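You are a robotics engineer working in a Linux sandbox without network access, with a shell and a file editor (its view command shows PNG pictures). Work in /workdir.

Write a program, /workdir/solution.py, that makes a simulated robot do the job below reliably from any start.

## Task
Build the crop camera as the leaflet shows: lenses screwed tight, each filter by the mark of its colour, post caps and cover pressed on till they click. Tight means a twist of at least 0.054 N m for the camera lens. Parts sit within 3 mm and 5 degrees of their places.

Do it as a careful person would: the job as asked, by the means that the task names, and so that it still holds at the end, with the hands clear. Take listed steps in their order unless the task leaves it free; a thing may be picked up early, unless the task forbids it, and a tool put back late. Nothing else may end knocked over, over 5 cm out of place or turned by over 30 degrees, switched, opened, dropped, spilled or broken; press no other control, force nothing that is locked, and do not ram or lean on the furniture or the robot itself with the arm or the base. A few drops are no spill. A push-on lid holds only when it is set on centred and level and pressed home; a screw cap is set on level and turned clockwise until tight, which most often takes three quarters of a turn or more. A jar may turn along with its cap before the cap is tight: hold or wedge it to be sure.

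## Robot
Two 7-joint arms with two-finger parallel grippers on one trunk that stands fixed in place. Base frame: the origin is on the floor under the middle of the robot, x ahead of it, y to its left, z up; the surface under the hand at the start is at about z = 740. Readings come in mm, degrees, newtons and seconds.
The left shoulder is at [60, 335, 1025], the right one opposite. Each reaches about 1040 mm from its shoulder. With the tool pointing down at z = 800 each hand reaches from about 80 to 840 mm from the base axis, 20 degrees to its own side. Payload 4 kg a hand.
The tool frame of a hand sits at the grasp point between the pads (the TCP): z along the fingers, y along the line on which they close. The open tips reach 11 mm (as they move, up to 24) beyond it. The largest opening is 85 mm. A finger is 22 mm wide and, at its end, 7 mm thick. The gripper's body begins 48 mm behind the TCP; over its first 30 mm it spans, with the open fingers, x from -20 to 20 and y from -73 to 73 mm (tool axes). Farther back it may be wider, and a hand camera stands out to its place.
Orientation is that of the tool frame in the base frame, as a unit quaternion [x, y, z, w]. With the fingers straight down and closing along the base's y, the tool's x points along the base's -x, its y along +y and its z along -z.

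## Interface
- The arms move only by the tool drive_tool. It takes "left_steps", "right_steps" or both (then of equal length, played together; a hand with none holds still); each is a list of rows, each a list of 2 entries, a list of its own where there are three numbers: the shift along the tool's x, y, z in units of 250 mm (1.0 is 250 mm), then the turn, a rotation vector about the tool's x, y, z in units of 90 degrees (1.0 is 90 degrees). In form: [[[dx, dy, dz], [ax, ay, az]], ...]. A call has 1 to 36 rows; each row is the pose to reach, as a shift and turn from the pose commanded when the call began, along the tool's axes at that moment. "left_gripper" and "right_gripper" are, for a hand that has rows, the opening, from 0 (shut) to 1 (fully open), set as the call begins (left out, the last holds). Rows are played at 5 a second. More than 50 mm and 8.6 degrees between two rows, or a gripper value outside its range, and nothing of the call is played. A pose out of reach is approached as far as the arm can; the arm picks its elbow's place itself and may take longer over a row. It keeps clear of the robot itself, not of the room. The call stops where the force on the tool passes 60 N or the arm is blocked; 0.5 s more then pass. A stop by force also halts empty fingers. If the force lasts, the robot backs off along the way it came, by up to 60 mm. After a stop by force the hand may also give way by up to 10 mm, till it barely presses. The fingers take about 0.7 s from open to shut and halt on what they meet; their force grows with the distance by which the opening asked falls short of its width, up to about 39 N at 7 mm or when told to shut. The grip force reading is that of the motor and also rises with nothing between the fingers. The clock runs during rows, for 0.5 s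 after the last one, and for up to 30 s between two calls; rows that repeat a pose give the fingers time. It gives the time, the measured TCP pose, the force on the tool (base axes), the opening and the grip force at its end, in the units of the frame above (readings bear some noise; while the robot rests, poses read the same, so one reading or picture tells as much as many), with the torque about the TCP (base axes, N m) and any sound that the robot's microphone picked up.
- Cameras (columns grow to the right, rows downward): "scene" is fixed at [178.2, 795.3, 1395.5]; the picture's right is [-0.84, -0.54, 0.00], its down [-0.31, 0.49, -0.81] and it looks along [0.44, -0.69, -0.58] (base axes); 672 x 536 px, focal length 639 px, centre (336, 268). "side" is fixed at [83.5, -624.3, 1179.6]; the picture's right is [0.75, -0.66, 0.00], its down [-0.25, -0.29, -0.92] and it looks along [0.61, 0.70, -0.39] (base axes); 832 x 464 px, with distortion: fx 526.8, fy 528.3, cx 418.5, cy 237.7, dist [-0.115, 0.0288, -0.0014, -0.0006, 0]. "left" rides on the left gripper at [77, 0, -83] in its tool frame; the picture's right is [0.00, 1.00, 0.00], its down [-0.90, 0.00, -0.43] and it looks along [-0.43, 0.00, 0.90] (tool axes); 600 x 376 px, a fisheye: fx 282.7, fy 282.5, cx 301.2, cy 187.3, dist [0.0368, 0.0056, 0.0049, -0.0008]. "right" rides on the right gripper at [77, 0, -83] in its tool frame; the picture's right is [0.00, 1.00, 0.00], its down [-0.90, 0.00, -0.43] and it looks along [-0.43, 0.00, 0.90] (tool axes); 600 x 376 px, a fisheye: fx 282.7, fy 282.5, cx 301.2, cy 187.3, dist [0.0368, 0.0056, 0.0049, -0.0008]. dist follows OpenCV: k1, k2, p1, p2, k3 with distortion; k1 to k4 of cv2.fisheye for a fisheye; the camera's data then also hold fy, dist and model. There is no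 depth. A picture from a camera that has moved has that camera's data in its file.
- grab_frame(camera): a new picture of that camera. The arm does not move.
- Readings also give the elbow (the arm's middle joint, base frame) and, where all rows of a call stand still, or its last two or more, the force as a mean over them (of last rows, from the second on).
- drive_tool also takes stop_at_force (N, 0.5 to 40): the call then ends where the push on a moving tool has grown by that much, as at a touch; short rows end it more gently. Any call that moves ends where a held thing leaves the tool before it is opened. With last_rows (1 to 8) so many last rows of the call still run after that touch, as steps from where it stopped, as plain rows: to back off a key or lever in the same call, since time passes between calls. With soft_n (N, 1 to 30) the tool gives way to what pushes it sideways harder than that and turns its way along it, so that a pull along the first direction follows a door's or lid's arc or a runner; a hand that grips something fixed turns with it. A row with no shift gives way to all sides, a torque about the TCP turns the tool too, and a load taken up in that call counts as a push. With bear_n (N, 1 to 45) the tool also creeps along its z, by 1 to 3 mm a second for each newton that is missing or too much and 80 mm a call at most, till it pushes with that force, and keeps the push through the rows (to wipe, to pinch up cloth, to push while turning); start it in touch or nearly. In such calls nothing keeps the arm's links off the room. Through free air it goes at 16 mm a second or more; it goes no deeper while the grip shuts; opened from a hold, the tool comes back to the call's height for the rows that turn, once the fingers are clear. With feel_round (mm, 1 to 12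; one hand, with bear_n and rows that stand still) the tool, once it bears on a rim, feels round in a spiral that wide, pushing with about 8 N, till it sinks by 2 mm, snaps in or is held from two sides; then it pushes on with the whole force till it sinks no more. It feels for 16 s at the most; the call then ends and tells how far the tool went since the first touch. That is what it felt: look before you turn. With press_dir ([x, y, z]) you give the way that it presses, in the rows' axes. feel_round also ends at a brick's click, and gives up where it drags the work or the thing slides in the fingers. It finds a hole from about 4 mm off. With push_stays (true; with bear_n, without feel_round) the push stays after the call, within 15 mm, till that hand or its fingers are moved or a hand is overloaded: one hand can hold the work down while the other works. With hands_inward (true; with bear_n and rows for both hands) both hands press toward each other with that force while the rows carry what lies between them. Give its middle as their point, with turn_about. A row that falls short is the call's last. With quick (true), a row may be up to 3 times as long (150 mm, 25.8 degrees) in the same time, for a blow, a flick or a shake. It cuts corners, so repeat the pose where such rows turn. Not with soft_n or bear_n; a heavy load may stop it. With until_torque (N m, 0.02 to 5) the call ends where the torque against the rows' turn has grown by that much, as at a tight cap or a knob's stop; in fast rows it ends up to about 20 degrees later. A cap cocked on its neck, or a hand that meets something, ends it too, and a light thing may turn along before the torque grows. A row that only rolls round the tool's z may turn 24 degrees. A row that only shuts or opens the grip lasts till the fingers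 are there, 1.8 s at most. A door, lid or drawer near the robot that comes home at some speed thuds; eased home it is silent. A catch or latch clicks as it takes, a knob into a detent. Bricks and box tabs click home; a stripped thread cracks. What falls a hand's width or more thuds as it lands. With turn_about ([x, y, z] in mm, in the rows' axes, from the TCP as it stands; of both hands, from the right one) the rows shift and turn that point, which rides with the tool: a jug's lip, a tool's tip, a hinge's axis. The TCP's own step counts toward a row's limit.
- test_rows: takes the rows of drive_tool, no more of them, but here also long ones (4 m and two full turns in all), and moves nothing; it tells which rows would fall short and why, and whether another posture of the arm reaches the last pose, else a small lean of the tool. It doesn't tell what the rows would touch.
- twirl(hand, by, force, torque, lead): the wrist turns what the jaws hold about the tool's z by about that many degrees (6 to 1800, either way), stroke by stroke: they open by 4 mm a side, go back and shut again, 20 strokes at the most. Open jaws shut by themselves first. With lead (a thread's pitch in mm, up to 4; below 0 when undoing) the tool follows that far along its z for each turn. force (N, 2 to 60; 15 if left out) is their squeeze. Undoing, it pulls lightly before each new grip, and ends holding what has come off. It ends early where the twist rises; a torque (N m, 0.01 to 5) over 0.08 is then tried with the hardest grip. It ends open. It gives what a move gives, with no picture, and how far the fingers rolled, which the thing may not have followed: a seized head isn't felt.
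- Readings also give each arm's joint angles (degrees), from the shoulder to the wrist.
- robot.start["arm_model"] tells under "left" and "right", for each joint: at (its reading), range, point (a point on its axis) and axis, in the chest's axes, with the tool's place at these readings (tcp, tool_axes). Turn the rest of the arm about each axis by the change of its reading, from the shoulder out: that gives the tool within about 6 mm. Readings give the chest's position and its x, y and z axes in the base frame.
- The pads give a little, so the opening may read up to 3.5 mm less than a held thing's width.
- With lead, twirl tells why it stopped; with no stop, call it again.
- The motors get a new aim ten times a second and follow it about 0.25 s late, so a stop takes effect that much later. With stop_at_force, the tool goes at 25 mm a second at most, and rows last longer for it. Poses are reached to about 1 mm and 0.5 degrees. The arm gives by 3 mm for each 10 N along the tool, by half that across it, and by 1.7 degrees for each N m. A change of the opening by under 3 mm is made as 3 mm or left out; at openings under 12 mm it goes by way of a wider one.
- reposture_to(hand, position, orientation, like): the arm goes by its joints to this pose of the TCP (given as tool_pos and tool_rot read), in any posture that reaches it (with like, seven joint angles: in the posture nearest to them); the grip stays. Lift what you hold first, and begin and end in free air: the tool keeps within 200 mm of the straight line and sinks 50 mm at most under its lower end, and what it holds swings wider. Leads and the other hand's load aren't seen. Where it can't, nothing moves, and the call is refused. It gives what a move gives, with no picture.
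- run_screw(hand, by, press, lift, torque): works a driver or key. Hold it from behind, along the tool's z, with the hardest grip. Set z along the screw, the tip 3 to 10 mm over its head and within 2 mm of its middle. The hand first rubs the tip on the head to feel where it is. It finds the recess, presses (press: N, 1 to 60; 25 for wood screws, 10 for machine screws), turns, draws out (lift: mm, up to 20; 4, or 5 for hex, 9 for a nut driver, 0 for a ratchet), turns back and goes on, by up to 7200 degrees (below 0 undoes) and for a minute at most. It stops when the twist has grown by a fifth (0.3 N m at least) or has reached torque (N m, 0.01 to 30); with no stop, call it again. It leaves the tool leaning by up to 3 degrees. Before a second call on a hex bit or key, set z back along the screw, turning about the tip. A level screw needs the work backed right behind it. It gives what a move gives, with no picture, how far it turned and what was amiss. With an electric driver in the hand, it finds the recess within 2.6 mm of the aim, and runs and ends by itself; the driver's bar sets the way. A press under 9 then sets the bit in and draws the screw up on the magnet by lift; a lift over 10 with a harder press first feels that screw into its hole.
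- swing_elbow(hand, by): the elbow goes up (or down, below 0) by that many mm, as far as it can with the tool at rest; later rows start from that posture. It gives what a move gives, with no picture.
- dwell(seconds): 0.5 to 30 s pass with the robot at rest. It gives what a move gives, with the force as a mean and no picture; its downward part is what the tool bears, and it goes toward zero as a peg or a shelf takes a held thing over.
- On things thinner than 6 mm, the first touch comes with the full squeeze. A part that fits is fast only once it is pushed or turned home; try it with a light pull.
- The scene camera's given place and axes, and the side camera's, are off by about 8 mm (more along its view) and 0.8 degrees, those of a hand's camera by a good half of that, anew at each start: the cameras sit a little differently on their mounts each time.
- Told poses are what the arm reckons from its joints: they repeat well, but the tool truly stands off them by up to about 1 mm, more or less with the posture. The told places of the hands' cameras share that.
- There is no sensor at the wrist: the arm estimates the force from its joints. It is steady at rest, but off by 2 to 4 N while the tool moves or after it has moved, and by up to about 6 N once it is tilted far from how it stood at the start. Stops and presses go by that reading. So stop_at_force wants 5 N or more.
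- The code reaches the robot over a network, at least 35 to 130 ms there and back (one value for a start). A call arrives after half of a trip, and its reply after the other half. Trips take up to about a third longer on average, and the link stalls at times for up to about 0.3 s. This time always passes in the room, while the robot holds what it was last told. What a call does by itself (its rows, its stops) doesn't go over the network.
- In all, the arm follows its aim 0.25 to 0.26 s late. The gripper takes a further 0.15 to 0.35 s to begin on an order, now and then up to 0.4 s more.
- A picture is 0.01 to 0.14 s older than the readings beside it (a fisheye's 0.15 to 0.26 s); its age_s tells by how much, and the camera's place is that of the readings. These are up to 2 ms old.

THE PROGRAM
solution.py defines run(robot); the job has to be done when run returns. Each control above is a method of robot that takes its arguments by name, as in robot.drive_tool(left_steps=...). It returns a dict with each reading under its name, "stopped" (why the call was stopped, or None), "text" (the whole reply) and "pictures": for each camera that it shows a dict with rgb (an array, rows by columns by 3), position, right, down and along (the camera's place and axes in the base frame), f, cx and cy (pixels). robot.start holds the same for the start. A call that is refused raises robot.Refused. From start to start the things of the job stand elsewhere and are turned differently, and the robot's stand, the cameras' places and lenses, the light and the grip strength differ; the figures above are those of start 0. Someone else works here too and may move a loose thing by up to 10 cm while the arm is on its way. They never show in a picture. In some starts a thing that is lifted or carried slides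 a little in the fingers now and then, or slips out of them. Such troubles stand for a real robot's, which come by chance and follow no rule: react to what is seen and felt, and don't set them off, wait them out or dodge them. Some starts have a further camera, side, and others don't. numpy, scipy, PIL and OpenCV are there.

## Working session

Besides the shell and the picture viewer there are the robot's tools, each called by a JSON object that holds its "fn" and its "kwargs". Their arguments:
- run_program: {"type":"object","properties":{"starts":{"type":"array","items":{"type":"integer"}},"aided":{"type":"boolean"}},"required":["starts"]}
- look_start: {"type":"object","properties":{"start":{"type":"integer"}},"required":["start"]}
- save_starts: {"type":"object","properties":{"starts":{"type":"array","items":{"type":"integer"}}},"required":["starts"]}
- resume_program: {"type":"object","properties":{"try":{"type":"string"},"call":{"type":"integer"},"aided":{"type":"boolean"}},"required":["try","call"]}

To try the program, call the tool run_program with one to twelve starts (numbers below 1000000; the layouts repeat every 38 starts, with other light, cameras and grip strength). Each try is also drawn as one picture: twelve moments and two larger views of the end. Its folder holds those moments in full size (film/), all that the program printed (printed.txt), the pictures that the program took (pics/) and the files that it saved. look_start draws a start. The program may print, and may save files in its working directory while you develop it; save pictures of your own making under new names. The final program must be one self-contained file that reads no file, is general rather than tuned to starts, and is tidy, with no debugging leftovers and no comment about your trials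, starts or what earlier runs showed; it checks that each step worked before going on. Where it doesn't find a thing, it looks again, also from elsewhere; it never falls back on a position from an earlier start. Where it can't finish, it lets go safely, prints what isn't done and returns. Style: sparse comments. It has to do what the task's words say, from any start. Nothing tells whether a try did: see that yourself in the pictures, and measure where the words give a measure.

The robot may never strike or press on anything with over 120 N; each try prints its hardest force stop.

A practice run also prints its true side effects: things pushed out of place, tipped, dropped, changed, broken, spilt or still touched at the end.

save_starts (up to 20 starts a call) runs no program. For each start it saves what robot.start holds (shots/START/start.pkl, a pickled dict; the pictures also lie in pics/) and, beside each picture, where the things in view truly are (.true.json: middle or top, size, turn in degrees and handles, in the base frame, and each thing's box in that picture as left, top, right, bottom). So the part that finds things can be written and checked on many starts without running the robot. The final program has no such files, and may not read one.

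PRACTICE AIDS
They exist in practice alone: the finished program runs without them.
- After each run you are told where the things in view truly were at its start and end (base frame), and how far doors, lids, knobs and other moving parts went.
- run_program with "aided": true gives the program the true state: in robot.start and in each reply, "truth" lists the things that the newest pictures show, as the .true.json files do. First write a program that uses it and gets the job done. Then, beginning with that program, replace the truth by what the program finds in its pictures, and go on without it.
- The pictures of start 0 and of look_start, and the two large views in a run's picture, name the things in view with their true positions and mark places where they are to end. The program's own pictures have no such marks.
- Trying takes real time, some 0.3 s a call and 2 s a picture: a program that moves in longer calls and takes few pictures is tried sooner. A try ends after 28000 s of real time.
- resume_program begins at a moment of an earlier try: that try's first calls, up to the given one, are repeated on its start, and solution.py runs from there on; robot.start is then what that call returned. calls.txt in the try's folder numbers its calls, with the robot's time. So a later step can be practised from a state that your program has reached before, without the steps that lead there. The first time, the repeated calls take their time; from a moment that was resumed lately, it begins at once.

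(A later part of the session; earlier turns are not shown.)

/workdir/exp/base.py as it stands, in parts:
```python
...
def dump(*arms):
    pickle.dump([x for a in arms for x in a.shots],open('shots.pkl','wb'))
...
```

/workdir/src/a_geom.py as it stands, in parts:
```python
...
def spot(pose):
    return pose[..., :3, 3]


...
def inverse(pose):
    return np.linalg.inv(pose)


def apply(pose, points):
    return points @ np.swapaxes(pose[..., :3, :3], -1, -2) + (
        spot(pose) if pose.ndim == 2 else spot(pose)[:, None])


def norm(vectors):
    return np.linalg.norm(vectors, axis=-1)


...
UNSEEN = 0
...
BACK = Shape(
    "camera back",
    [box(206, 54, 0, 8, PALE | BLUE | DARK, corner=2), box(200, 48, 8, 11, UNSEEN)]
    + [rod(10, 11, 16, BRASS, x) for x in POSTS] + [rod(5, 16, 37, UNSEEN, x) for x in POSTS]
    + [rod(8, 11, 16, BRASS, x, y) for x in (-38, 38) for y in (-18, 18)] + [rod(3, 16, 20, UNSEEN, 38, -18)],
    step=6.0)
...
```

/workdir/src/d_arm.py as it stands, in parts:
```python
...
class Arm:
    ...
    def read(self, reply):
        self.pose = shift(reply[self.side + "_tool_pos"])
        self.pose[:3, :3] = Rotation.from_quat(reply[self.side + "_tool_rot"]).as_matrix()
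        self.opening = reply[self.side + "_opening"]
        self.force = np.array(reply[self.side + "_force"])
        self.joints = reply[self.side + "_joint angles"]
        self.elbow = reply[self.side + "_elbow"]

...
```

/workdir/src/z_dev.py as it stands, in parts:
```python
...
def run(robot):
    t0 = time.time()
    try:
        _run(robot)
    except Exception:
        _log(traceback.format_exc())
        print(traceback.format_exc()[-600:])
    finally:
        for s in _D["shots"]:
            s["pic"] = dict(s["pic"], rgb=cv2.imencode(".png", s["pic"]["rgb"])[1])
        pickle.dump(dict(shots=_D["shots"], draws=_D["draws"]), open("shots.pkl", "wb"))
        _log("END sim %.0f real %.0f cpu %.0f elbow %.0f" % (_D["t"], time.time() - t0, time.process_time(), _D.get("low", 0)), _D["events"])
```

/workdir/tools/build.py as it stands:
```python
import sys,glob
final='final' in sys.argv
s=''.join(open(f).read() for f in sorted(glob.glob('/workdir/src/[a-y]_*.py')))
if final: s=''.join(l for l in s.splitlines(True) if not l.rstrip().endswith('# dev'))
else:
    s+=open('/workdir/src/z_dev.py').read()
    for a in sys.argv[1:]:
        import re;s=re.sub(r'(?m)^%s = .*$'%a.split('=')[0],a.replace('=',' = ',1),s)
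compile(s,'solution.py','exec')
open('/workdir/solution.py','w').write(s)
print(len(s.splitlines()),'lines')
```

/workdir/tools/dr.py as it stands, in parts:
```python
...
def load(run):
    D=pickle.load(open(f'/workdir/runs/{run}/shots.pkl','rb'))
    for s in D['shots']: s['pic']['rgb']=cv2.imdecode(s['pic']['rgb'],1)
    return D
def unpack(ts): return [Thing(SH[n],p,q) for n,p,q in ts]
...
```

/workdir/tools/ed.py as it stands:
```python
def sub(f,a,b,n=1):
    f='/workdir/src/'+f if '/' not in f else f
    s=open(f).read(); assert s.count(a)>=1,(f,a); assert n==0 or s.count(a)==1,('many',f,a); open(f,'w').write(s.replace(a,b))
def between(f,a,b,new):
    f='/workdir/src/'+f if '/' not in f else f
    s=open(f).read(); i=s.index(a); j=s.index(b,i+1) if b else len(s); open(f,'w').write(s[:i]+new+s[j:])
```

```bash
cd /workdir && cat > tools/drops.py <<'EOF'
# drops.py runs... : where dropped parts came to rest
import sys,pickle,re,numpy as np
np.set_printoptions(precision=0,suppress=True)
def events(run):
    D=pickle.load(open(f'/workdir/runs/{run}/shots.pkl','rb'));S=D['shots']
    end=open(f'/workdir/runs/{run}/log.txt').read().strip().split('\n')[-1]
    out=[]
    for n,txt in re.findall(r"'#(\d+) TROUBLE ([^']*(?:DROP|left the tool)[^']*|DROP[^']*)'",end):
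        n=int(n);k=[i for i,s in enumerate(S) if s['n']>n]
        if len(k)<2: continue
        out.append((n,txt[:18],k[0]))
    return D,out
if __name__=='__main__':
  for run in sys.argv[1:]:
    D,ev=events(run);S=D['shots']
    back=[t for t in S[7]['truth'] if 'back' in t['name']][0]
    for n,txt,k in ev:
        before={}
        for s in S[:k]:
            for t in s['truth']: before[t['name']]=t
        after={}
        for s in S[k:k+2]:
            for t in s['truth']: after[t['name']]=t
        held=[nm for nm,t in before.items() if t['centre'][2]>775 and np.linalg.norm(np.array(t['centre'])-S[k-1]['p'])<45]
        res=[]
        for nm in held:
            t=after.get(nm)
            if t is None: res.append(nm+' UNSEEN');continue
            c=np.array(t['centre'])
            if np.linalg.norm(c-before[nm]['centre'])<3: continue
            res.append('%s u%.0f v%.0f z%.0f t%d'%(nm[:14],-(c[1]-back['centre'][1]),c[0]-back['centre'][0],c[2]-749,t['tilt']))
        print(run[-7:],'#%d'%n,'S%d'%k,res)
EOF
python3 tools/drops.py $(ls runs | grep ^019) 2>&1 | cut -c1-150; python3 - <<'EOF'
import pickle
D=pickle.load(open('/workdir/runs/019_start7/shots.pkl','rb'))
print(D['shots'][7]['truth'])
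EOF
```

```text
start12 #38 S15 ['four-sensor bo u-77 v-52 z11 t18']
start12 #96 S32 []
start12 #152 S51 ['post cap u159 v-163 z-2 t87']
start12 #216 S69 []
start12 #255 S80 []
start12 #325 S99 []
start12 #419 S129 []
start12 #459 S140 []
start12 #516 S155 []
start12 #558 S166 ['band filter u64 v-152 z-3 t180']
start12 #720 S218 []
start13 #39 S15 ['four-sensor bo u-12 v-74 z1 t13']
start13 #95 S32 ['post cap u-99 v-76 z-2 t87']
start13 #162 S50 ['post cap u30 v-166 z-2 t87']
start13 #266 S75 []
start13 #325 S92 []
start13 #396 S112 []
start13 #455 S128 []
start13 #516 S145 []
start13 #570 S160 []
start13 #609 S171 []
start13 #685 S193 ['band filter u66 v-197 z-3 t0']
start17 #55 S20 []
start17 #91 S31 []
start17 #135 S42 ['post cap u72 v-81 z-2 t87']
start17 #199 S59 []
start17 #252 S74 ['camera lens u109 v145 z0 t90']
start17 #322 S93 ['camera lens u20 v0 z36 t0']
start17 #454 S142 []
start17 #538 S163 []
start17 #554 S168 []
start17 #668 S201 []
start17 #687 S206 []
start17 #754 S229 []
start19 #38 S15 ['four-sensor bo u-40 v0 z36 t12']
start19 #95 S32 []
start19 #139 S43 []
start19 #203 S59 []
start19 #265 S79 ['camera lens u127 v-174 z0 t90']
start19 #305 S90 ['camera lens u-37 v-105 z0 t90']
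start19 #346 S102 []
start19 #402 S117 []
start19 #462 S134 []
start19 #622 S179 []
start19 #735 S206 ['band filter u117 v-135 z4 t90']
start26 #78 S27 []
start26 #124 S38 []
start26 #171 S50 []
start26 #224 S66 ['camera lens u70 v66 z0 t90']
start26 #291 S85 []
start26 #393 S118 []
start26 #447 S133 []
start26 #463 S138 []
start26 #519 S153 []
start26 #585 S172 ['band filter u48 v-152 z-3 t0']
start29 #86 S31 ['post cap u25 v-43 z7 t0']
start29 #146 S49 ['post cap u73 v-9 z35 t0']
start29 #207 S66 ['camera lens u-10 v0 z39 t0']
start29 #286 S90 []
start29 #419 S127 []
start29 #539 S166 []
start29 #594 S183 []
start29 #659 S206 []
start29 #730 S224 ['band filter u-846 v-736 z-743 t180']
_start7 #75 S27 []
_start7 #177 S53 []
_start7 #232 S71 []
_start7 #372 S109 []
_start7 #431 S129 []
_start7 #570 S167 []
_start7 #622 S184 []
_start7 #689 S203 []
_start7 #729 S214 []
_start9 #80 S27 ['post cap u-60 v-71 z-2 t0']
_start9 #133 S39 []
_start9 #197 S55 []
_start9 #237 S66 []
_start9 #461 S119 []
_start9 #539 S143 []
_start9 #625 S167 []
_start9 #734 S195 ['camera cover u12 v16 z47 t28']
[{'name': 'four-sensor board', 'centre': [621.0, 280.0, 753.0], 'size': [188.0, 44.0, 11.0], 'yaw': -167.0, 'tilt': 10, 'foot_top_z': [740.0, 765.0]}, {'name': 'lens mount', 'centre': [779.0, 405.0, 753.0], 'size': [188.0, 26.0, 10.0], 'yaw': -76.0, 'tilt': 5, 'foot_top_z': [740.0, 766.0]}, {'name': 'band filter', 'centre': [549.0, -129.0, 746.0], 'size': [25.0, 25.0, 12.0], 'yaw': -114.0, 'tilt': 0, 'foot_top_z': [740.0, 752.0]}, {'name': 'band filter', 'centre': [521.0, -2.0, 746.0], 'size': [25.0, 25.0, 12.0], 'yaw': 121.0, 'tilt': 0, 'foot_top_z': [740.0, 752.0]}, {'name': 'band filter', 'centre': [440.0, -136.0, 746.0], 'size': [25.0, 25.0, 12.0], 'yaw': -108.0, 'tilt': 0, 'foot_top_z':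 [740.0, 752.0]}, {'name': 'band filter', 'centre': [590.0, -53.0, 746.0], 'size': [25.0, 25.0, 12.0], 'yaw': -164.0, 'tilt': 0, 'foot_top_z': [740.0, 752.0]}, {'name': 'camera lens', 'centre': [630.0, -114.0, 749.0], 'size': [18.0, 18.0, 23.0], 'yaw': -179.0, 'tilt': 90, 'foot_top_z': [740.0, 758.0]}, {'name': 'camera lens', 'centre': [710.0, -153.0, 754.0], 'size': [18.0, 18.0, 23.0], 'yaw': -90.0, 'tilt': 0, 'foot_top_z': [743.0, 766.0]}, {'name': 'camera lens', 'centre': [710.0, -198.0, 754.0], 'size': [18.0, 18.0, 23.0], 'yaw': -90.0, 'tilt': 0, 'foot_top_z': [743.0, 766.0]}, {'name': 'camera lens', 'centre': [705.0, -338.0, 749.0], 'size': [18.0, 18.0, 23.0], 'yaw': -124.0, 'tilt': 90, 'foot_top_z': [740.0, 758.0]}, {'name': 'post cap', 'centre': [645.0, 195.0, 747.0], 'size': [15.0, 15.0, 14.0], 'yaw': 162.0, 'tilt': 0, 'foot_top_z': [740.0, 754.0]}, {'name': 'post cap', 'centre': [705.0, -47.0, 747.0], 'size': [15.0, 15.0, 14.0], 'yaw': 117.0, 'tilt': 0, 'foot_top_z': [740.0, 754.0]}, {'name': 'camera cover', 'centre': [783.0, -139.0, 762.0], 'size': [206.0, 54.0, 43.0], 'yaw': -82.0, 'tilt': 0, 'foot_top_z': [740.0, 783.0]}, {'name': 'camera back', 'centre': [710.0, 100.0, 767.0], 'size': [206.0, 54.0, 37.0], 'yaw': -90.0, 'tilt': 0, 'foot_top_z': [749.0, 786.0]}, {'name': 'camera leaflet', 'centre': [957.0, 141.0, 873.0], 'size': [420.0, 193.0, 265.0], 'yaw': -86.0, 'tilt': 0, 'foot_top_z': [740.0, 1005.0]}]
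```

```bash
cd /workdir && cat > tools/drops.py <<'EOF'
# drops.py runs... : where dropped parts came to rest; builds exp/drops.pkl
exec(open('/workdir/tools/dr.py').read().split("if __name__")[0])
import re
KEY={"board": "board", "lens mount": "mount", "cover": "cover", "post cap": "cap", "lens": "camera lens"}
cases=[]
for run in sys.argv[1:]:
    D=pickle.load(open(f'/workdir/runs/{run}/shots.pkl','rb'));S=D['shots']
    end=open(f'/workdir/runs/{run}/log.txt').read().strip().split('\n')[-1]
    for n in re.findall(r"'#(\d+) TROUBLE (?:[^']*left the tool|DROP)[^']*'",end):
        n=int(n);k=[i for i,s in enumerate(S) if s['n']>n]
        if len(k)<2: continue
        k=k[0]
        ds=[d for d in D['draws'] if d['shot']<k and d['tag'] in('load','update')]
        d=ds[-1];name=d['things'][0][0];known=unpack(d['others'])
        if d['tag']=='update': known=[t for t in known if norm(t.position-spot(d['things'][0][1]))>5]
        fr=[t for t in known if t.shape is BACK][0].pose
        key=KEY.get(name,'filter');new=[]
        for s in S[k:k+2]:
            for t in s['truth']:
                if key in t['name'] and all(norm(o.position-t['centre'])>9 or KEY.get(o.shape.name,'filter' if 'filter' in o.shape.name else '')!=key for o in known) and t not in new: new.append(t)
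        loc=[apply(inverse(fr),np.array(t['centre'])) for t in new]
        print(len(cases),run[4:],'#%d'%n,'S%d'%k,name,['u%.0f v%.0f z%.0f t%d'%(*c,t['tilt']) for c,t in zip(loc,new)])
        cases.append(dict(run=run,n=n,k=k,shots=S[k:k+2],name=name,known=[(t.shape.name,t.pose,t.quality) for t in known],truth=new))
pickle.dump(cases,open('/workdir/exp/drops.pkl','wb'))
EOF
python3 tools/drops.py $(ls runs | grep ^019) 2>&1 | cut -c1-150
```

```text
0 start12 #38 S15 board ['u-78 v-52 z11 t18']
1 start12 #96 S32 post cap ['u-30 v-57 z7 t105', 'u-36 v-69 z-2 t0']
2 start12 #152 S51 post cap ['u-98 v-245 z-2 t180', 'u158 v-163 z-2 t87']
3 start12 #216 S69 lens ['u-88 v155 z0 t90']
4 start12 #255 S80 lens ['u-23 v129 z0 t90', 'u-88 v155 z0 t90']
5 start12 #325 S99 lens ['u-40 v-241 z0 t90', 'u-88 v155 z0 t90']
6 start12 #419 S129 green filter ['u-8 v-103 z-3 t0']
7 start12 #459 S140 red filter []
8 start12 #516 S155 purple filter ['u34 v-7 z34 t0']
9 start12 #558 S166 yellow filter ['u64 v-151 z-3 t180']
10 start12 #720 S218 cover []
11 start13 #39 S15 board ['u-12 v-74 z1 t13']
12 start13 #95 S32 post cap ['u-99 v-76 z-2 t87']
13 start13 #162 S50 post cap ['u30 v-166 z-2 t87']
14 start13 #266 S75 lens ['u118 v65 z0 t90']
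15 start13 #325 S92 lens ['u-101 v-102 z2 t180']
16 start13 #396 S112 lens ['u34 v-80 z0 t90']
17 start13 #455 S128 lens ['u228 v-39 z2 t180']
18 start13 #516 S145 green filter []
19 start13 #570 S160 red filter ['u7 v-79 z-3 t0', 'u272 v-83 z-3 t0']
20 start13 #609 S171 purple filter ['u115 v5 z12 t169', 'u271 v-83 z-3 t0']
21 start13 #685 S193 yellow filter ['u68 v-198 z-3 t0']
22 start17 #55 S20 lens mount ['u-261 v74 z0 t3']
23 start17 #91 S31 post cap ['u-118 v-36 z7 t0']
24 start17 #135 S42 post cap ['u71 v-82 z-2 t87']
25 start17 #199 S59 lens ['u-36 v-2 z39 t0']
26 start17 #252 S74 lens ['u-82 v180 z0 t90', 'u108 v144 z0 t90']
27 start17 #322 S93 lens ['u-82 v180 z0 t90', 'u19 v0 z36 t0']
28 start17 #454 S142 green filter ['u-28 v-96 z-3 t0']
29 start17 #538 S163 red filter []
30 start17 #554 S168 red filter ['u-40 v-133 z-3 t180']
31 start17 #668 S201 red filter []
32 start17 #687 S206 purple filter []
33 start17 #754 S229 yellow filter []
34 start19 #38 S15 board ['u-41 v-0 z36 t12']
35 start19 #95 S32 post cap ['u-43 v-114 z-2 t87']
36 start19 #139 S43 post cap ['u136 v-134 z-2 t180']
37 start19 #203 S59 lens ['u-31 v168 z0 t90']
38 start19 #265 S79 lens ['u127 v-174 z0 t90']
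39 start19 #305 S90 lens ['u-39 v-104 z0 t90']
40 start19 #346 S102 lens ['u165 v178 z0 t90']
41 start19 #402 S117 green filter ['u-227 v-398 z4 t90']
42 start19 #462 S134 red filter ['u-35 v70 z3 t90']
43 start19 #622 S179 purple filter ['u39 v3 z40 t90']
44 start19 #735 S206 yellow filter ['u118 v-137 z4 t90']
45 start26 #78 S27 post cap ['u-49 v-137 z-2 t87']
46 start26 #124 S38 post cap ['u61 v-112 z-2 t87']
47 start26 #171 S50 lens ['u-3 v-92 z2 t0']
48 start26 #224 S66 lens ['u70 v66 z0 t90']
49 start26 #291 S85 lens ['u129 v-145 z2 t180']
50 start26 #393 S118 green filter ['u-44 v-123 z-3 t180']
51 start26 #447 S133 red filter []
52 start26 #463 S138 red filter ['u-35 v-114 z-3 t180']
53 start26 #519 S153 purple filter ['u38 v-68 z-3 t180']
54 start26 #585 S172 yellow filter ['u48 v-153 z-3 t0']
55 start29 #86 S31 post cap ['u25 v-43 z7 t0']
56 start29 #146 S49 post cap ['u73 v-10 z35 t0']
57 start29 #207 S66 lens ['u-10 v-0 z39 t0']
58 start29 #286 S90 lens ['u-41 v-101 z0 t90', 'u-9 v-1 z39 t0']
59 start29 #419 S127 lens ['u4 v-5 z39 t0', 'u-7 v-72 z0 t90', 'u-20 v-1 z36 t77']
60 start29 #539 S166 green filter ['u-185 v-379 z4 t90']
61 start29 #594 S183 red filter ['u-1215 v-1572 z-736 t90', 'u-1462 v-2166 z-736 t90']
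62 start29 #659 S206 purple filter []
63 start29 #730 S224 yellow filter ['u-1492 v-2221 z-736 t90', 'u-848 v-734 z-743 t180']
64 start7 #75 S27 post cap ['u-134 v-35 z7 t180']
65 start7 #177 S53 post cap ['u61 v-19 z25 t0']
66 start7 #232 S71 lens ['u-58 v7 z36 t90']
67 start7 #372 S109 lens []
68 start7 #431 S129 lens []
69 start7 #570 S167 lens ['u-2 v6 z39 t0', 'u65 v-85 z0 t90']
70 start7 #622 S184 green filter ['u13 v-94 z-3 t180']
71 start7 #689 S203 red filter ['u27 v-45 z6 t0']
72 start7 #729 S214 purple filter []
73 start9 #80 S27 post cap ['u-61 v-72 z-2 t0']
74 start9 #133 S39 post cap ['u119 v-109 z-2 t180']
75 start9 #197 S55 lens ['u-21 v0 z36 t0']
76 start9 #237 S66 lens ['u82 v-162 z2 t180', 'u-21 v-1 z36 t0']
77 start9 #461 S119 lens ['u31 v-165 z0 t90', 'u-20 v-1 z33 t0']
78 start9 #539 S143 lens ['u99 v-136 z2 t180', 'u-20 v0 z33 t0']
79 start9 #625 S167 red filter ['u-34 v-152 z-3 t180']
80 start9 #734 S195 cover ['u8 v16 z47 t28']
```

```bash
cd /workdir && python3 - <<'EOF'
exec(open('tools/ed.py').read())
sub('z_dev.py','print(traceback.format_exc()[-600:])','print(traceback.format_exc()[-150:])')
EOF
python3 tools/build.py && grep -n "^LIMIT\|^DROPS" solution.py
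```

```text
1887 lines
1737:LIMIT = 1700
1738:DROPS = False
```

{"fn": "run_program", "kwargs": {"starts": [1,2,5,8,10,11,14,16,18,20,22,33], "aided": true}}

```text
start 1: the program ran to its end; ended at 1158 s after 602 calls; force stops 0; side effects: none; picture: runs/020_start1/film.png
truly, at the start (base frame, mm): four-sensor board middle [566.0, 236.0, 752.0], turned 39.0 degrees; lens mount middle [787.0, 60.0, 745.0], turned -107.0 degrees; band filter middle [456.0, -357.0, 746.0], turned 86.0 degrees; band filter middle [538.0, -95.0, 746.0], turned 142.0 degrees; band filter middle [562.0, -366.0, 746.0], turned -99.0 degrees; band filter middle [551.0, -241.0, 746.0], turned -155.0 degrees; camera lens middle [716.0, -199.0, 749.0], turned 91.0 degrees; camera lens middle [608.0, -248.0, 749.0], turned 150.0 degrees; camera lens middle [719.0, -387.0, 749.0], turned -27.0 degrees; camera lens middle [786.0, -413.0, 749.0], turned 65.0 degrees; post cap middle [431.0, -91.0, 747.0], turned -55.0 degrees; post cap middle [574.0, -181.0, 747.0], turned -103.0 degrees; camera cover middle [788.0, -213.0, 762.0], turned -84.0 degrees; camera back middle [660.0, -50.0, 767.0], turned -90.0 degrees
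truly, at the end (base frame, mm): four-sensor board middle [660.0, -50.0, 770.0], turned -90.0 degrees; lens mount middle [660.0, -51.0, 772.0], turned -90.0 degrees; band filter middle [456.0, -357.0, 746.0], turned 86.0 degrees; band filter middle [538.0, -95.0, 746.0], turned 142.0 degrees; band filter middle [562.0, -366.0, 746.0], turned -99.0 degrees; band filter middle [551.0, -241.0, 746.0], turned -155.0 degrees; camera lens middle [716.0, -199.0, 749.0], turned 91.0 degrees; camera lens middle [608.0, -248.0, 749.0], turned 150.0 degrees; camera lens middle [719.0, -387.0, 749.0], turned -27.0 degrees; camera lens middle [786.0, -413.0, 749.0], turned 65.0 degrees; post cap middle [660.0, 36.0, 784.0], turned -112.0 degrees; post cap middle [667.0, -144.0, 784.0], turned -161.0 degrees; camera cover middle [788.0, -213.0, 762.0], turned -84.0 degrees
Stopped: the post cap is not found. Not done: post caps, lenses, filters, cover.

start 2: the program ran to its end; ended at 1165 s after 616 calls; force stops 1, the hardest at 60 N; side effects: none; picture: runs/020_start2/film.png
truly, at the start (base frame, mm): four-sensor board middle [343.0, 200.0, 745.0], turned 80.0 degrees; lens mount middle [617.0, 264.0, 757.0], turned -84.0 degrees; band filter middle [397.0, -328.0, 746.0], turned 171.0 degrees; band filter middle [532.0, -170.0, 746.0], turned 112.0 degrees; band filter middle [506.0, -292.0, 746.0], turned 19.0 degrees; band filter middle [491.0, -232.0, 746.0], turned -49.0 degrees; camera lens middle [671.0, -169.0, 749.0], turned -175.0 degrees; camera lens middle [578.0, -221.0, 749.0], turned 106.0 degrees; camera lens middle [528.0, -338.0, 749.0], turned -39.0 degrees; camera lens middle [651.0, -411.0, 749.0], turned 132.0 degrees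; post cap middle [375.0, -52.0, 747.0], turned 83.0 degrees; post cap middle [528.0, -41.0, 747.0], turned -143.0 degrees; camera cover middle [747.0, -329.0, 762.0], turned -71.0 degrees; camera back middle [610.0, 0.0, 767.0], turned -90.0 degrees
truly, at the end (base frame, mm): four-sensor board middle [610.0, 0.0, 770.0], turned -90.0 degrees; lens mount middle [610.0, -1.0, 772.0], turned -90.0 degrees; band filter middle [611.0, 57.0, 791.0], turned 26.0 degrees; band filter middle [610.0, 18.0, 791.0], turned 122.0 degrees; band filter middle [610.0, -19.0, 791.0], turned 19.0 degrees; band filter middle [610.0, -58.0, 791.0], turned -39.0 degrees; camera lens middle [610.0, 18.0, 782.0], turned 67.0 degrees; camera lens middle [610.0, -58.0, 782.0], turned -148.0 degrees; camera lens middle [610.0, -20.0, 782.0], turned -148.0 degrees; camera lens middle [610.0, 56.0, 782.0], turned -90.0 degrees; post cap middle [610.0, -86.0, 784.0], turned 33.0 degrees; post cap middle [610.0, 86.0, 784.0], turned -142.0 degrees; camera cover middle [610.0, 0.0, 779.0], turned -90.0 degrees

start 5: the program ran to its end; ended at 890 s after 485 calls; force stops 0; side effects: none; picture: runs/020_start5/film.png
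truly, at the start (base frame, mm): four-sensor board middle [418.0, 247.0, 745.0], turned 89.0 degrees; lens mount middle [695.0, 321.0, 757.0], turned 135.0 degrees; band filter middle [601.0, -237.0, 746.0], turned -105.0 degrees; band filter middle [584.0, 19.0, 746.0], turned 146.0 degrees; band filter middle [417.0, -214.0, 746.0], turned -77.0 degrees; band filter middle [474.0, -109.0, 746.0], turned 162.0 degrees; camera lens middle [491.0, -11.0, 749.0], turned 103.0 degrees; camera lens middle [544.0, -38.0, 749.0], turned 101.0 degrees; camera lens middle [660.0, -198.0, 754.0], turned -90.0 degrees; camera lens middle [734.0, -222.0, 749.0], turned 177.0 degrees; post cap middle [521.0, 147.0, 747.0], turned 144.0 degrees; post cap middle [480.0, 38.0, 747.0], turned -170.0 degrees; camera cover middle [881.0, -154.0, 762.0], turned 56.0 degrees; camera back middle [660.0, 100.0, 767.0], turned -90.0 degrees
truly, at the end (base frame, mm): four-sensor board middle [660.0, 99.0, 770.0], turned -90.0 degrees; lens mount middle [661.0, 99.0, 772.0], turned 90.0 degrees; band filter middle [661.0, 156.0, 791.0], turned -115.0 degrees; band filter middle [661.0, 118.0, 791.0], turned 119.0 degrees; band filter middle [660.0, 79.0, 791.0], turned -148.0 degrees; band filter middle [661.0, 41.0, 791.0], turned 122.0 degrees; camera lens middle [661.0, 80.0, 782.0], turned -146.0 degrees; camera lens middle [661.0, 118.0, 782.0], turned -89.0 degrees; camera lens middle [661.0, 156.0, 782.0], turned -77.0 degrees; camera lens middle [661.0, 42.0, 782.0], turned -54.0 degrees; post cap middle [660.0, 13.0, 784.0], turned 145.0 degrees; post cap middle [660.0, 185.0, 784.0], turned -150.0 degrees; camera cover middle [660.0, 99.0, 779.0], turned 90.0 degrees

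start 8: the program ran to its end; ended at 959 s after 516 calls; force stops 0; side effects: none; picture: runs/020_start8/film.png
truly, at the start (base frame, mm): four-sensor board middle [438.0, 42.0, 745.0], turned -81.0 degrees; lens mount middle [644.0, 327.0, 756.0], turned 116.0 degrees; band filter middle [571.0, -210.0, 746.0], turned -65.0 degrees; band filter middle [578.0, -102.0, 746.0], turned 170.0 degrees; band filter middle [519.0, -183.0, 746.0], turned 144.0 degrees; band filter middle [481.0, -116.0, 746.0], turned -71.0 degrees; camera lens middle [558.0, -12.0, 749.0], turned 98.0 degrees; camera lens middle [707.0, -146.0, 749.0], turned 10.0 degrees; camera lens middle [660.0, -197.0, 754.0], turned -90.0 degrees; camera lens middle [812.0, -274.0, 749.0], turned 145.0 degrees; post cap middle [578.0, 179.0, 747.0], turned -132.0 degrees; post cap middle [501.0, -31.0, 747.0], turned 63.0 degrees; camera cover middle [804.0, -80.0, 762.0], turned 113.0 degrees; camera back middle [660.0, 100.0, 767.0], turned -90.0 degrees; camera leaflet middle [861.0, 278.0, 873.0], turned -92.0 degrees
truly, at the end (base frame, mm): four-sensor board middle [660.0, 99.0, 770.0], turned -90.0 degrees; lens mount middle [659.0, 99.0, 772.0], turned 90.0 degrees; band filter middle [660.0, 156.0, 791.0], turned -55.0 degrees; band filter middle [659.0, 118.0, 791.0], turned -172.0 degrees; band filter middle [659.0, 81.0, 791.0], turned 81.0 degrees; band filter middle [659.0, 42.0, 791.0], turned -72.0 degrees; camera lens middle [659.0, 80.0, 782.0], turned -148.0 degrees; camera lens middle [659.0, 118.0, 782.0], turned 91.0 degrees; camera lens middle [659.0, 156.0, 782.0], turned 112.0 degrees; camera lens middle [659.0, 42.0, 782.0], turned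 -80.0 degrees; post cap middle [660.0, 186.0, 784.0], turned -121.0 degrees; post cap middle [660.0, 14.0, 784.0], turned 73.0 degrees; camera cover middle [660.0, 100.0, 779.0], turned 90.0 degrees

start 10: the program ran to its end; ended at 963 s after 514 calls; force stops 0; side effects: none; picture: runs/020_start10/film.png
truly, at the start (base frame, mm): four-sensor board middle [565.0, 189.0, 754.0], turned 151.0 degrees; lens mount middle [772.0, 186.0, 747.0], turned -57.0 degrees; band filter middle [559.0, -300.0, 746.0], turned -111.0 degrees; band filter middle [570.0, -192.0, 746.0], turned 71.0 degrees; band filter middle [390.0, -291.0, 746.0], turned -38.0 degrees; band filter middle [453.0, -171.0, 746.0], turned 41.0 degrees; camera lens middle [628.0, -217.0, 749.0], turned -139.0 degrees; camera lens middle [660.0, -253.0, 754.0], turned -90.0 degrees; camera lens middle [579.0, -357.0, 749.0], turned 110.0 degrees; camera lens middle [719.0, -394.0, 749.0], turned 88.0 degrees; post cap middle [584.0, 61.0, 747.0], turned -131.0 degrees; post cap middle [566.0, -67.0, 747.0], turned 62.0 degrees; camera cover middle [803.0, -211.0, 762.0], turned -83.0 degrees; camera back middle [660.0, 0.0, 767.0], turned -90.0 degrees
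truly, at the end (base frame, mm): four-sensor board middle [660.0, 0.0, 770.0], turned -90.0 degrees; lens mount middle [660.0, -1.0, 772.0], turned -90.0 degrees; band filter middle [660.0, 57.0, 791.0], turned -158.0 degrees; band filter middle [660.0, 18.0, 791.0], turned 71.0 degrees; band filter middle [660.0, -20.0, 791.0], turned -99.0 degrees; band filter middle [660.0, -57.0, 791.0], turned 41.0 degrees; camera lens middle [660.0, -58.0, 782.0], turned -71.0 degrees; camera lens middle [660.0, 56.0, 782.0], turned 51.0 degrees; camera lens middle [660.0, -20.0, 782.0], turned -90.0 degrees; camera lens middle [660.0, 18.0, 782.0], turned -90.0 degrees; post cap middle [660.0, 86.0, 784.0], turned -132.0 degrees; post cap middle [660.0, -86.0, 784.0], turned 52.0 degrees; camera cover middle [660.0, 0.0, 779.0], turned -90.0 degrees

start 11: the program ran to its end; ended at 1074 s after 566 calls; force stops 0; side effects: none; picture: runs/020_start11/film.png
truly, at the start (base frame, mm): four-sensor board middle [612.0, 242.0, 749.0], turned 180.0 degrees; lens mount middle [789.0, 244.0, 752.0], turned -53.0 degrees; band filter middle [468.0, -271.0, 746.0], turned 155.0 degrees; band filter middle [549.0, -231.0, 746.0], turned -168.0 degrees; band filter middle [494.0, -338.0, 746.0], turned -133.0 degrees; band filter middle [601.0, -192.0, 746.0], turned -54.0 degrees; camera lens middle [740.0, -259.0, 751.0], turned -4.0 degrees; camera lens middle [710.0, -303.0, 754.0], turned -90.0 degrees; camera lens middle [710.0, -348.0, 754.0], turned -90.0 degrees; camera lens middle [684.0, -443.0, 749.0], turned 21.0 degrees; post cap middle [629.0, -95.0, 747.0], turned 89.0 degrees; post cap middle [677.0, -203.0, 747.0], turned -152.0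 degrees; camera cover middle [840.0, -409.0, 762.0], turned -92.0 degrees; camera back middle [710.0, -50.0, 767.0], turned -90.0 degrees
truly, at the end (base frame, mm): four-sensor board middle [710.0, -50.0, 770.0], turned -90.0 degrees; lens mount middle [710.0, -51.0, 772.0], turned -90.0 degrees; band filter middle [710.0, 6.0, 791.0], turned -77.0 degrees; band filter middle [710.0, -31.0, 791.0], turned -125.0 degrees; band filter middle [710.0, -70.0, 791.0], turned -113.0 degrees; band filter middle [710.0, -107.0, 791.0], turned -65.0 degrees; camera lens middle [710.0, -108.0, 782.0], turned -80.0 degrees; camera lens middle [710.0, -32.0, 782.0], turned 67.0 degrees; camera lens middle [710.0, 6.0, 782.0], turned -89.0 degrees; camera lens middle [710.0, -70.0, 782.0], turned -100.0 degrees; post cap middle [710.0, 35.0, 784.0], turned 99.0 degrees; post cap middle [710.0, -137.0, 784.0], turned -143.0 degrees; camera cover middle [710.0, -51.0, 779.0], turned -90.0 degrees

start 14: the program ran to its end; ended at 1701 s after 943 calls; force stops 0; side effects: none; picture: runs/020_start14/film.png
truly, at the start (base frame, mm): four-sensor board middle [503.0, 178.0, 745.0], turned 164.0 degrees; lens mount middle [792.0, 242.0, 754.0], turned -31.0 degrees; band filter middle [590.0, -124.0, 746.0], turned -73.0 degrees; band filter middle [441.0, -120.0, 746.0], turned -18.0 degrees; band filter middle [503.0, -231.0, 746.0], turned -51.0 degrees; band filter middle [628.0, -208.0, 746.0], turned -107.0 degrees; camera lens middle [742.0, -165.0, 749.0], turned 4.0 degrees; camera lens middle [710.0, -202.0, 754.0], turned -90.0 degrees; camera lens middle [675.0, -219.0, 749.0], turned -89.0 degrees; camera lens middle [577.0, -307.0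, 749.0], turned 12.0 degrees; post cap middle [591.0, 76.0, 747.0], turned 54.0 degrees; post cap middle [630.0, 105.0, 747.0], turned 97.0 degrees; camera cover middle [836.0, -324.0, 762.0], turned 86.0 degrees; camera back middle [710.0, 50.0, 767.0], turned -90.0 degrees
truly, at the end (base frame, mm): four-sensor board middle [710.0, 50.0, 770.0], turned -90.0 degrees; lens mount middle [710.0, 49.0, 772.0], turned -90.0 degrees; band filter middle [710.0, 106.0, 791.0], turned 11.0 degrees; band filter middle [710.0, 68.0, 791.0], turned -18.0 degrees; band filter middle [709.0, 30.0, 791.0], turned -150.0 degrees; band filter middle [709.0, -8.0, 791.0], turned -13.0 degrees; camera lens middle [710.0, -8.0, 782.0], turned -78.0 degrees; camera lens middle [710.0, 30.0, 782.0], turned -48.0 degrees; camera lens middle [710.0, 68.0, 782.0], turned -162.0 degrees; camera lens middle [710.0, 106.0, 782.0], turned -44.0 degrees; post cap middle [710.0, 136.0, 784.0], turned 68.0 degrees; post cap middle [710.0, -36.0, 784.0], turned 69.0 degrees; camera cover middle [710.0, 50.0, 779.0], turned 90.0 degrees; camera back middle [710.0, 50.0, 767.0], turned -90.0 degrees; camera leaflet middle [1052.0, 22.0, 873.0], turned -89.0 degrees
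 **{self.side + "_steps": rows}, **options)
  File "solution.py", line 1797, in _logged
    raise RuntimeError("time limit")
RuntimeError: time limit

start 16: the program ran to its end; ended at 882 s after 502 calls; force stops 0; side effects: none; picture: runs/020_start16/film.png
truly, at the start (base frame, mm): four-sensor board middle [552.0, 489.0, 756.0], turned 72.0 degrees; lens mount middle [719.0, 188.0, 745.0], turned -103.0 degrees; band filter middle [473.0, -205.0, 746.0], turned 52.0 degrees; band filter middle [450.0, 38.0, 746.0], turned 34.0 degrees; band filter middle [488.0, -148.0, 746.0], turned 89.0 degrees; band filter middle [430.0, -74.0, 746.0], turned -108.0 degrees; camera lens middle [602.0, -1.0, 749.0], turned -135.0 degrees; camera lens middle [610.0, -103.0, 754.0], turned -90.0 degrees; camera lens middle [557.0, -100.0, 749.0], turned 151.0 degrees; camera lens middle [610.0, -193.0, 754.0], turned -90.0 degrees; post cap middle [434.0, 145.0, 747.0], turned -124.0 degrees; post cap middle [469.0, 106.0, 747.0], turned -135.0 degrees; camera cover middle [721.0, -80.0, 762.0], turned -77.0 degrees; camera back middle [610.0, 150.0, 767.0], turned -90.0 degrees; camera leaflet middle [895.0, 306.0, 873.0], turned -91.0 degrees
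truly, at the end (base frame, mm): four-sensor board middle [610.0, 150.0, 770.0], turned -90.0 degrees; lens mount middle [610.0, 150.0, 772.0], turned -90.0 degrees; band filter middle [610.0, 208.0, 791.0], turned 71.0 degrees; band filter middle [611.0, 169.0, 791.0], turned 54.0 degrees; band filter middle [610.0, 132.0, 791.0], turned 120.0 degrees; band filter middle [609.0, 94.0, 791.0], turned -88.0 degrees; camera lens middle [610.0, 93.0, 782.0], turned 160.0 degrees; camera lens middle [610.0, 207.0, 782.0], turned -114.0 degrees; camera lens middle [610.0, 131.0, 782.0], turned 172.0 degrees; camera lens middle [610.0, 169.0, 782.0], turned -59.0 degrees; post cap middle [610.0, 64.0, 784.0], turned -130.0 degrees; post cap middle [610.0, 236.0, 784.0], turned -115.0 degrees; camera cover middle [610.0, 150.0, 779.0], turned -90.0 degrees

start 18: the program ran to its end; ended at 327 s after 156 calls; force stops 0; side effects: none; picture: runs/020_start18/film.png
truly, at the start (base frame, mm): four-sensor board middle [636.0, 390.0, 756.0], turned -115.0 degrees; lens mount middle [760.0, 307.0, 745.0], turned -107.0 degrees; band filter middle [516.0, -136.0, 746.0], turned -75.0 degrees; band filter middle [498.0, -84.0, 746.0], turned -165.0 degrees; band filter middle [576.0, -360.0, 746.0], turned -12.0 degrees; band filter middle [507.0, -197.0, 746.0], turned 52.0 degrees; camera lens middle [631.0, -160.0, 749.0], turned 66.0 degrees; camera lens middle [632.0, -200.0, 749.0], turned -96.0 degrees; camera lens middle [583.0, -170.0, 749.0], turned -39.0 degrees; camera lens middle [660.0, -293.0, 754.0], turned -90.0 degrees; post cap middle [545.0, 157.0, 747.0], turned 153.0 degrees; post cap middle [485.0, -15.0, 747.0], turned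 -61.0 degrees; camera cover middle [849.0, -216.0, 762.0], turned -56.0 degrees; camera back middle [660.0, 50.0, 767.0], turned -90.0 degrees
truly, at the end (base frame, mm): four-sensor board middle [660.0, 56.0, 791.0], turned -91.0 degrees; lens mount middle [760.0, 307.0, 745.0], turned -107.0 degrees; band filter middle [516.0, -136.0, 746.0], turned -75.0 degrees; band filter middle [498.0, -84.0, 746.0], turned -165.0 degrees; band filter middle [576.0, -360.0, 746.0], turned -12.0 degrees; band filter middle [507.0, -197.0, 746.0], turned 52.0 degrees; camera lens middle [631.0, -160.0, 749.0], turned 66.0 degrees; camera lens middle [632.0, -200.0, 749.0], turned -96.0 degrees; camera lens middle [583.0, -170.0, 749.0], turned -39.0 degrees; camera lens middle [660.0, -293.0, 754.0], turned -90.0 degrees; post cap middle [545.0, 157.0, 747.0], turned 153.0 degrees; post cap middle [485.0, -15.0, 747.0], turned -61.0 degrees; camera cover middle [849.0, -216.0, 762.0], turned -56.0 degrees
Stopped: the board is not found. Not done: board, lens mount, post caps, lenses, filters, cover.

start 20: the program ran to its end; ended at 1434 s after 672 calls; force stops 0; side effects: none; picture: runs/020_start20/film.png
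truly, at the start (base frame, mm): four-sensor board middle [559.0, 255.0, 755.0], turned -99.0 degrees; lens mount middle [681.0, 382.0, 745.0], turned -58.0 degrees; band filter middle [429.0, -310.0, 746.0], turned -160.0 degrees; band filter middle [483.0, -190.0, 746.0], turned -30.0 degrees; band filter middle [355.0, -359.0, 746.0], turned -6.0 degrees; band filter middle [407.0, -239.0, 746.0], turned -69.0 degrees; camera lens middle [571.0, -192.0, 749.0], turned 139.0 degrees; camera lens middle [610.0, -253.0, 754.0], turned -90.0 degrees; camera lens middle [610.0, -298.0, 754.0], turned -90.0 degrees; camera lens middle [684.0, -238.0, 749.0], turned -126.0 degrees; post cap middle [524.0, -52.0, 747.0], turned -24.0 degrees; post cap middle [418.0, -72.0, 747.0], turned 117.0 degrees; camera cover middle [749.0, -341.0, 762.0], turned 92.0 degrees; camera back middle [610.0, 0.0, 767.0], turned -90.0 degrees; camera leaflet middle [909.0, 21.0, 873.0], turned -75.0 degrees
truly, at the end (base frame, mm): four-sensor board middle [610.0, 0.0, 770.0], turned -90.0 degrees; lens mount middle [610.0, 1.0, 772.0], turned -90.0 degrees; band filter middle [429.0, -310.0, 746.0], turned -160.0 degrees; band filter middle [483.0, -190.0, 746.0], turned -30.0 degrees; band filter middle [355.0, -359.0, 746.0], turned -6.0 degrees; band filter middle [407.0, -239.0, 746.0], turned -69.0 degrees; camera lens middle [491.0, -29.0, 751.0], turned -138.0 degrees; camera lens middle [610.0, 58.0, 782.0], turned -58.0 degrees; camera lens middle [610.0, 20.0, 782.0], turned -42.0 degrees; camera lens middle [684.0, -238.0, 749.0], turned -126.0 degrees; post cap middle [610.0, 86.0, 784.0], turned -4.0 degrees; post cap middle [610.0, -86.0, 784.0], turned 108.0 degrees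; camera cover middle [749.0, -341.0, 762.0], turned 92.0 degrees
Stopped: the lens does not go in. Not done: lenses, filters, cover.

start 22: the program ran to its end; ended at 1700 s after 829 calls; force stops 0; side effects: cc cover is still touched; picture: runs/020_start22/film.png
truly, at the start (base frame, mm): four-sensor board middle [670.0, 412.0, 749.0], turned -171.0 degrees; lens mount middle [427.0, 432.0, 745.0], turned -70.0 degrees; band filter middle [386.0, -134.0, 746.0], turned -7.0 degrees; band filter middle [412.0, 28.0, 746.0], turned 75.0 degrees; band filter middle [380.0, -190.0, 746.0], turned 85.0 degrees; band filter middle [451.0, -48.0, 746.0], turned -111.0 degrees; camera lens middle [550.0, -33.0, 749.0], turned 16.0 degrees; camera lens middle [610.0, -103.0, 754.0], turned -90.0 degrees; camera lens middle [673.0, -192.0, 749.0], turned 171.0 degrees; camera lens middle [543.0, -180.0, 749.0], turned -125.0 degrees; post cap middle [529.0, 295.0, 747.0], turned -41.0 degrees; post cap middle [537.0, 165.0, 747.0], turned 102.0 degrees; camera cover middle [785.0, -118.0, 762.0], turned 73.0 degrees; camera back middle [610.0, 150.0, 767.0], turned -90.0 degrees
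truly, at the end (base frame, mm): four-sensor board middle [609.0, 150.0, 770.0], turned -90.0 degrees; lens mount middle [610.0, 149.0, 772.0], turned -90.0 degrees; band filter middle [610.0, 205.0, 791.0], turned 43.0 degrees; band filter middle [610.0, 168.0, 791.0], turned 95.0 degrees; band filter middle [610.0, 130.0, 791.0], turned 145.0 degrees; band filter middle [610.0, 92.0, 791.0], turned -75.0 degrees; camera lens middle [610.0, 92.0, 782.0], turned 92.0 degrees; camera lens middle [610.0, 206.0, 782.0], turned -88.0 degrees; camera lens middle [610.0, 130.0, 782.0], turned 171.0 degrees; camera lens middle [610.0, 168.0, 782.0], turned -47.0 degrees; post cap middle [610.0, 63.0, 784.0], turned -62.0 degrees; post cap middle [610.0, 235.0, 784.0], turned 113.0 degrees; camera cover middle [609.0, 112.0, 838.0], turned -91.0 degrees; camera back middle [610.0, 149.0, 767.0], turned -90.0 degrees; camera leaflet middle [918.0, 306.0, 873.0], turned -96.0 degrees
 **{self.side + "_steps": rows}, **options)
  File "solution.py", line 1797, in _logged
    raise RuntimeError("time limit")
RuntimeError: time limit

start 33: the program ran to its end; ended at 837 s after 418 calls; force stops 0; side effects: none; picture: runs/020_start33/film.png
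truly, at the start (base frame, mm): four-sensor board middle [741.0, 350.0, 757.0], turned 124.0 degrees; lens mount middle [685.0, 153.0, 745.0], turned 0.0 degrees; band filter middle [508.0, -226.0, 746.0], turned 88.0 degrees; band filter middle [604.0, -116.0, 746.0], turned 57.0 degrees; band filter middle [562.0, -396.0, 746.0], turned -54.0 degrees; band filter middle [557.0, -274.0, 746.0], turned -78.0 degrees; camera lens middle [603.0, -171.0, 749.0], turned 171.0 degrees; camera lens middle [710.0, -253.0, 754.0], turned -90.0 degrees; camera lens middle [710.0, -298.0, 754.0], turned -90.0 degrees; camera lens middle [710.0, -343.0, 754.0], turned -90.0 degrees; post cap middle [625.0, -12.0, 747.0], turned -4.0 degrees; post cap middle [609.0, 21.0, 747.0], turned 66.0 degrees; camera cover middle [911.0, -234.0, 762.0], turned 159.0 degrees; camera back middle [710.0, 0.0, 767.0], turned -90.0 degrees
truly, at the end (base frame, mm): four-sensor board middle [710.0, -1.0, 770.0], turned -90.0 degrees; lens mount middle [710.0, -1.0, 772.0], turned -90.0 degrees; band filter middle [508.0, -226.0, 746.0], turned 88.0 degrees; band filter middle [604.0, -116.0, 746.0], turned 57.0 degrees; band filter middle [562.0, -396.0, 746.0], turned -54.0 degrees; band filter middle [557.0, -274.0, 746.0], turned -78.0 degrees; camera lens middle [603.0, -171.0, 749.0], turned 171.0 degrees; camera lens middle [710.0, 18.0, 782.0], turned -40.0 degrees; camera lens middle [710.0, 56.0, 782.0], turned -78.0 degrees; camera lens middle [709.0, -21.0, 788.0], turned 135.0 degrees; post cap middle [710.0, -87.0, 784.0], turned -6.0 degrees; post cap middle [710.0, 85.0, 784.0], turned 76.0 degrees; camera cover middle [911.0, -234.0, 762.0], turned 159.0 degrees
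Stopped: a lens does not come tight. Not done: lenses, filters, cover.
```

```bash
cd /workdir; cat > tools/ev.sh <<'EOF'
#!/bin/bash
for d in /workdir/runs/$1*; do echo "== $(basename $d) $(tail -1 $d/log.txt | sed -e "s/'//g" -e 's/TROUBLE //g' -e 's/the //g' -e 's/; commanded pose is now measured one//g' -e 's/ arm: stopped in row [0-9]* (\(left\|right\) hand)//g' -e 's/real [0-9]* //' | cut -c5-${2:-900})"; done
EOF
chmod +x tools/ev.sh; tools/ev.sh 020 1300
```

```text
== 020_start1 sim 1158 cpu 136 elbow 1034 [#60 right: held thing left tool, #98 UNSURE, #101 UNSURE, #103 UNSURE, #107 lens mount does not sit in its place, #115 lens mount is not where it was, #146 DETOUR lens mount, #190 UNSURE, #193 UNSURE, #195 UNSURE, #199 post cap does not sit in its place, #202 no way to take post cap, #226 post cap is not where it was, #264 UNSURE, #267 UNSURE, #269 UNSURE, #273 post cap does not sit in its place, #298 UNSURE, #300 UNSURE, #302 UNSURE, #306 post cap does not sit in its place, #330 UNSURE, #332 UNSURE, #334 UNSURE, #338 post cap does not sit in its place, #348 post cap is not where it was, #374 post cap is not where it was, #395 DETOUR post cap, #437 left: held thing left tool, #449 post cap is not where it was, #466 DETOUR post cap, #482 cannot get over post cap, #525 UNSURE, #527 UNSURE, #529 UNSURE, #533 post cap does not sit in its place, #534 no way to take post cap, #549 post cap is not found, #565 post cap is not found, #583 no way to take post cap, #600 post cap is not found]
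== 020_start10 sim 963 cpu 64 elbow 1066 [#131 lens is not where it was, #152 UNSURE, #154 UNSURE, #321 cannot get over lens, #339 DETOUR lens]
== 020_start11 sim 1074 cpu 78 elbow 946 [#62 left: held thing left tool, #164 DETOUR lens, #350 DETOUR lens, #417 right: held thing left tool, #527 DETOUR cover]
== 020_start14 sim 1700 cpu 146 elbow 896 [#133 lens is not where it was, #140 lens is not where it was, #166 lens is not where it was, #199 DETOUR lens, #276 DETOUR lens, #334 no way to take lens, #361 lens is not where it was, #454 lens is not where it was, #472 DETOUR lens, #621 right: held thing left tool, #643 DETOUR yellow filter, #659 DETOUR yellow filter, #675 DETOUR yellow filter, #691 DETOUR yellow filter, #691 no grip is found that brings yellow filter to its place, #709 DETOUR yellow filter, #725 DETOUR yellow filter, #742 DETOUR yellow filter, #758 DETOUR yellow filter, #758 no grip is found that brings yellow filter to its place, #791 DETOUR yellow filter, #807 DETOUR yellow filter, #823 DETOUR yellow filter, #839 DETOUR yellow filter, #839 no grip is found that brings yellow filter to its place, #857 DETOUR yellow filter, #873 DETOUR yellow filter, #913 DETOUR cover]
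== 020_start16 sim 882 cpu 58 elbow 991 [#103 post cap is not where it was, #325 DETOUR lens, #452 yellow filter is not where it was]
== 020_start18 sim 327 cpu 38 elbow 1145 [#37 left: held thing left tool, #43 no way to take board, #58 board is not found, #74 board is not found, #90 board is not found, #106 board is not found, #122 board is not found, #138 board is not found, #154 board is not found]
== 020_start2 sim 1165 cpu 81 elbow 986 [#141 UNSURE, #143 UNSURE, #145 UNSURE, #149 post cap does not sit in its place, #166 DETOUR post cap, #194 UNSURE, #197 UNSURE, #199 UNSURE, #203 post cap does not sit in its place, #220 DETOUR post cap, #446 DETOUR lens, #613 right: force on tool passed its limit at 60 N (readings are from after stop)]
== 020_start20 sim 1434 cpu 94 elbow 1137 [#129 lens is not where it was, #208 UNSURE, #210 UNSURE, #212 UNSURE, #216 lens does not sit in its place, #256 lens does not go in, #263 DETOUR lens, #302 lens does not go in, #309 DETOUR lens, #361 lens does not go in, #368 DETOUR lens, #421 lens does not go in, #428 DETOUR lens, #482 lens does not go in, #489 DETOUR lens, #542 lens does not go in, #549 DETOUR lens, #603 lens does not go in, #610 DETOUR lens, #663 lens does not go in, #670 DETOUR lens]
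== 020_start22 sim 1700 cpu 142 elbow 987 [#219 lens does not go in, #226 DETOUR lens, #523 cover does not go in, #530 DETOUR cover, #577 cover does not go in, #584 DETOUR cover, #628 cover does not go in, #635 DETOUR cover, #695 cover does not go in, #702 DETOUR cover, #746 cover does not go in, #756 DETOUR cover, #800 cover does not go in, #807 DETOUR cover]
== 020_start33 sim 837 cpu 37 elbow 1101 [#149 UNSURE, #152 UNSURE, #265 DETOUR lens, #345 a lens does not come tight, #380 a lens does not come tight, #415 a lens does not come tight]
== 020_start5 sim 890 cpu 56 elbow 867 [#315 DETOUR lens]
== 020_start8 sim 959 cpu 64 elbow 879 [#39 board is not found, #341 DETOUR lens]
```

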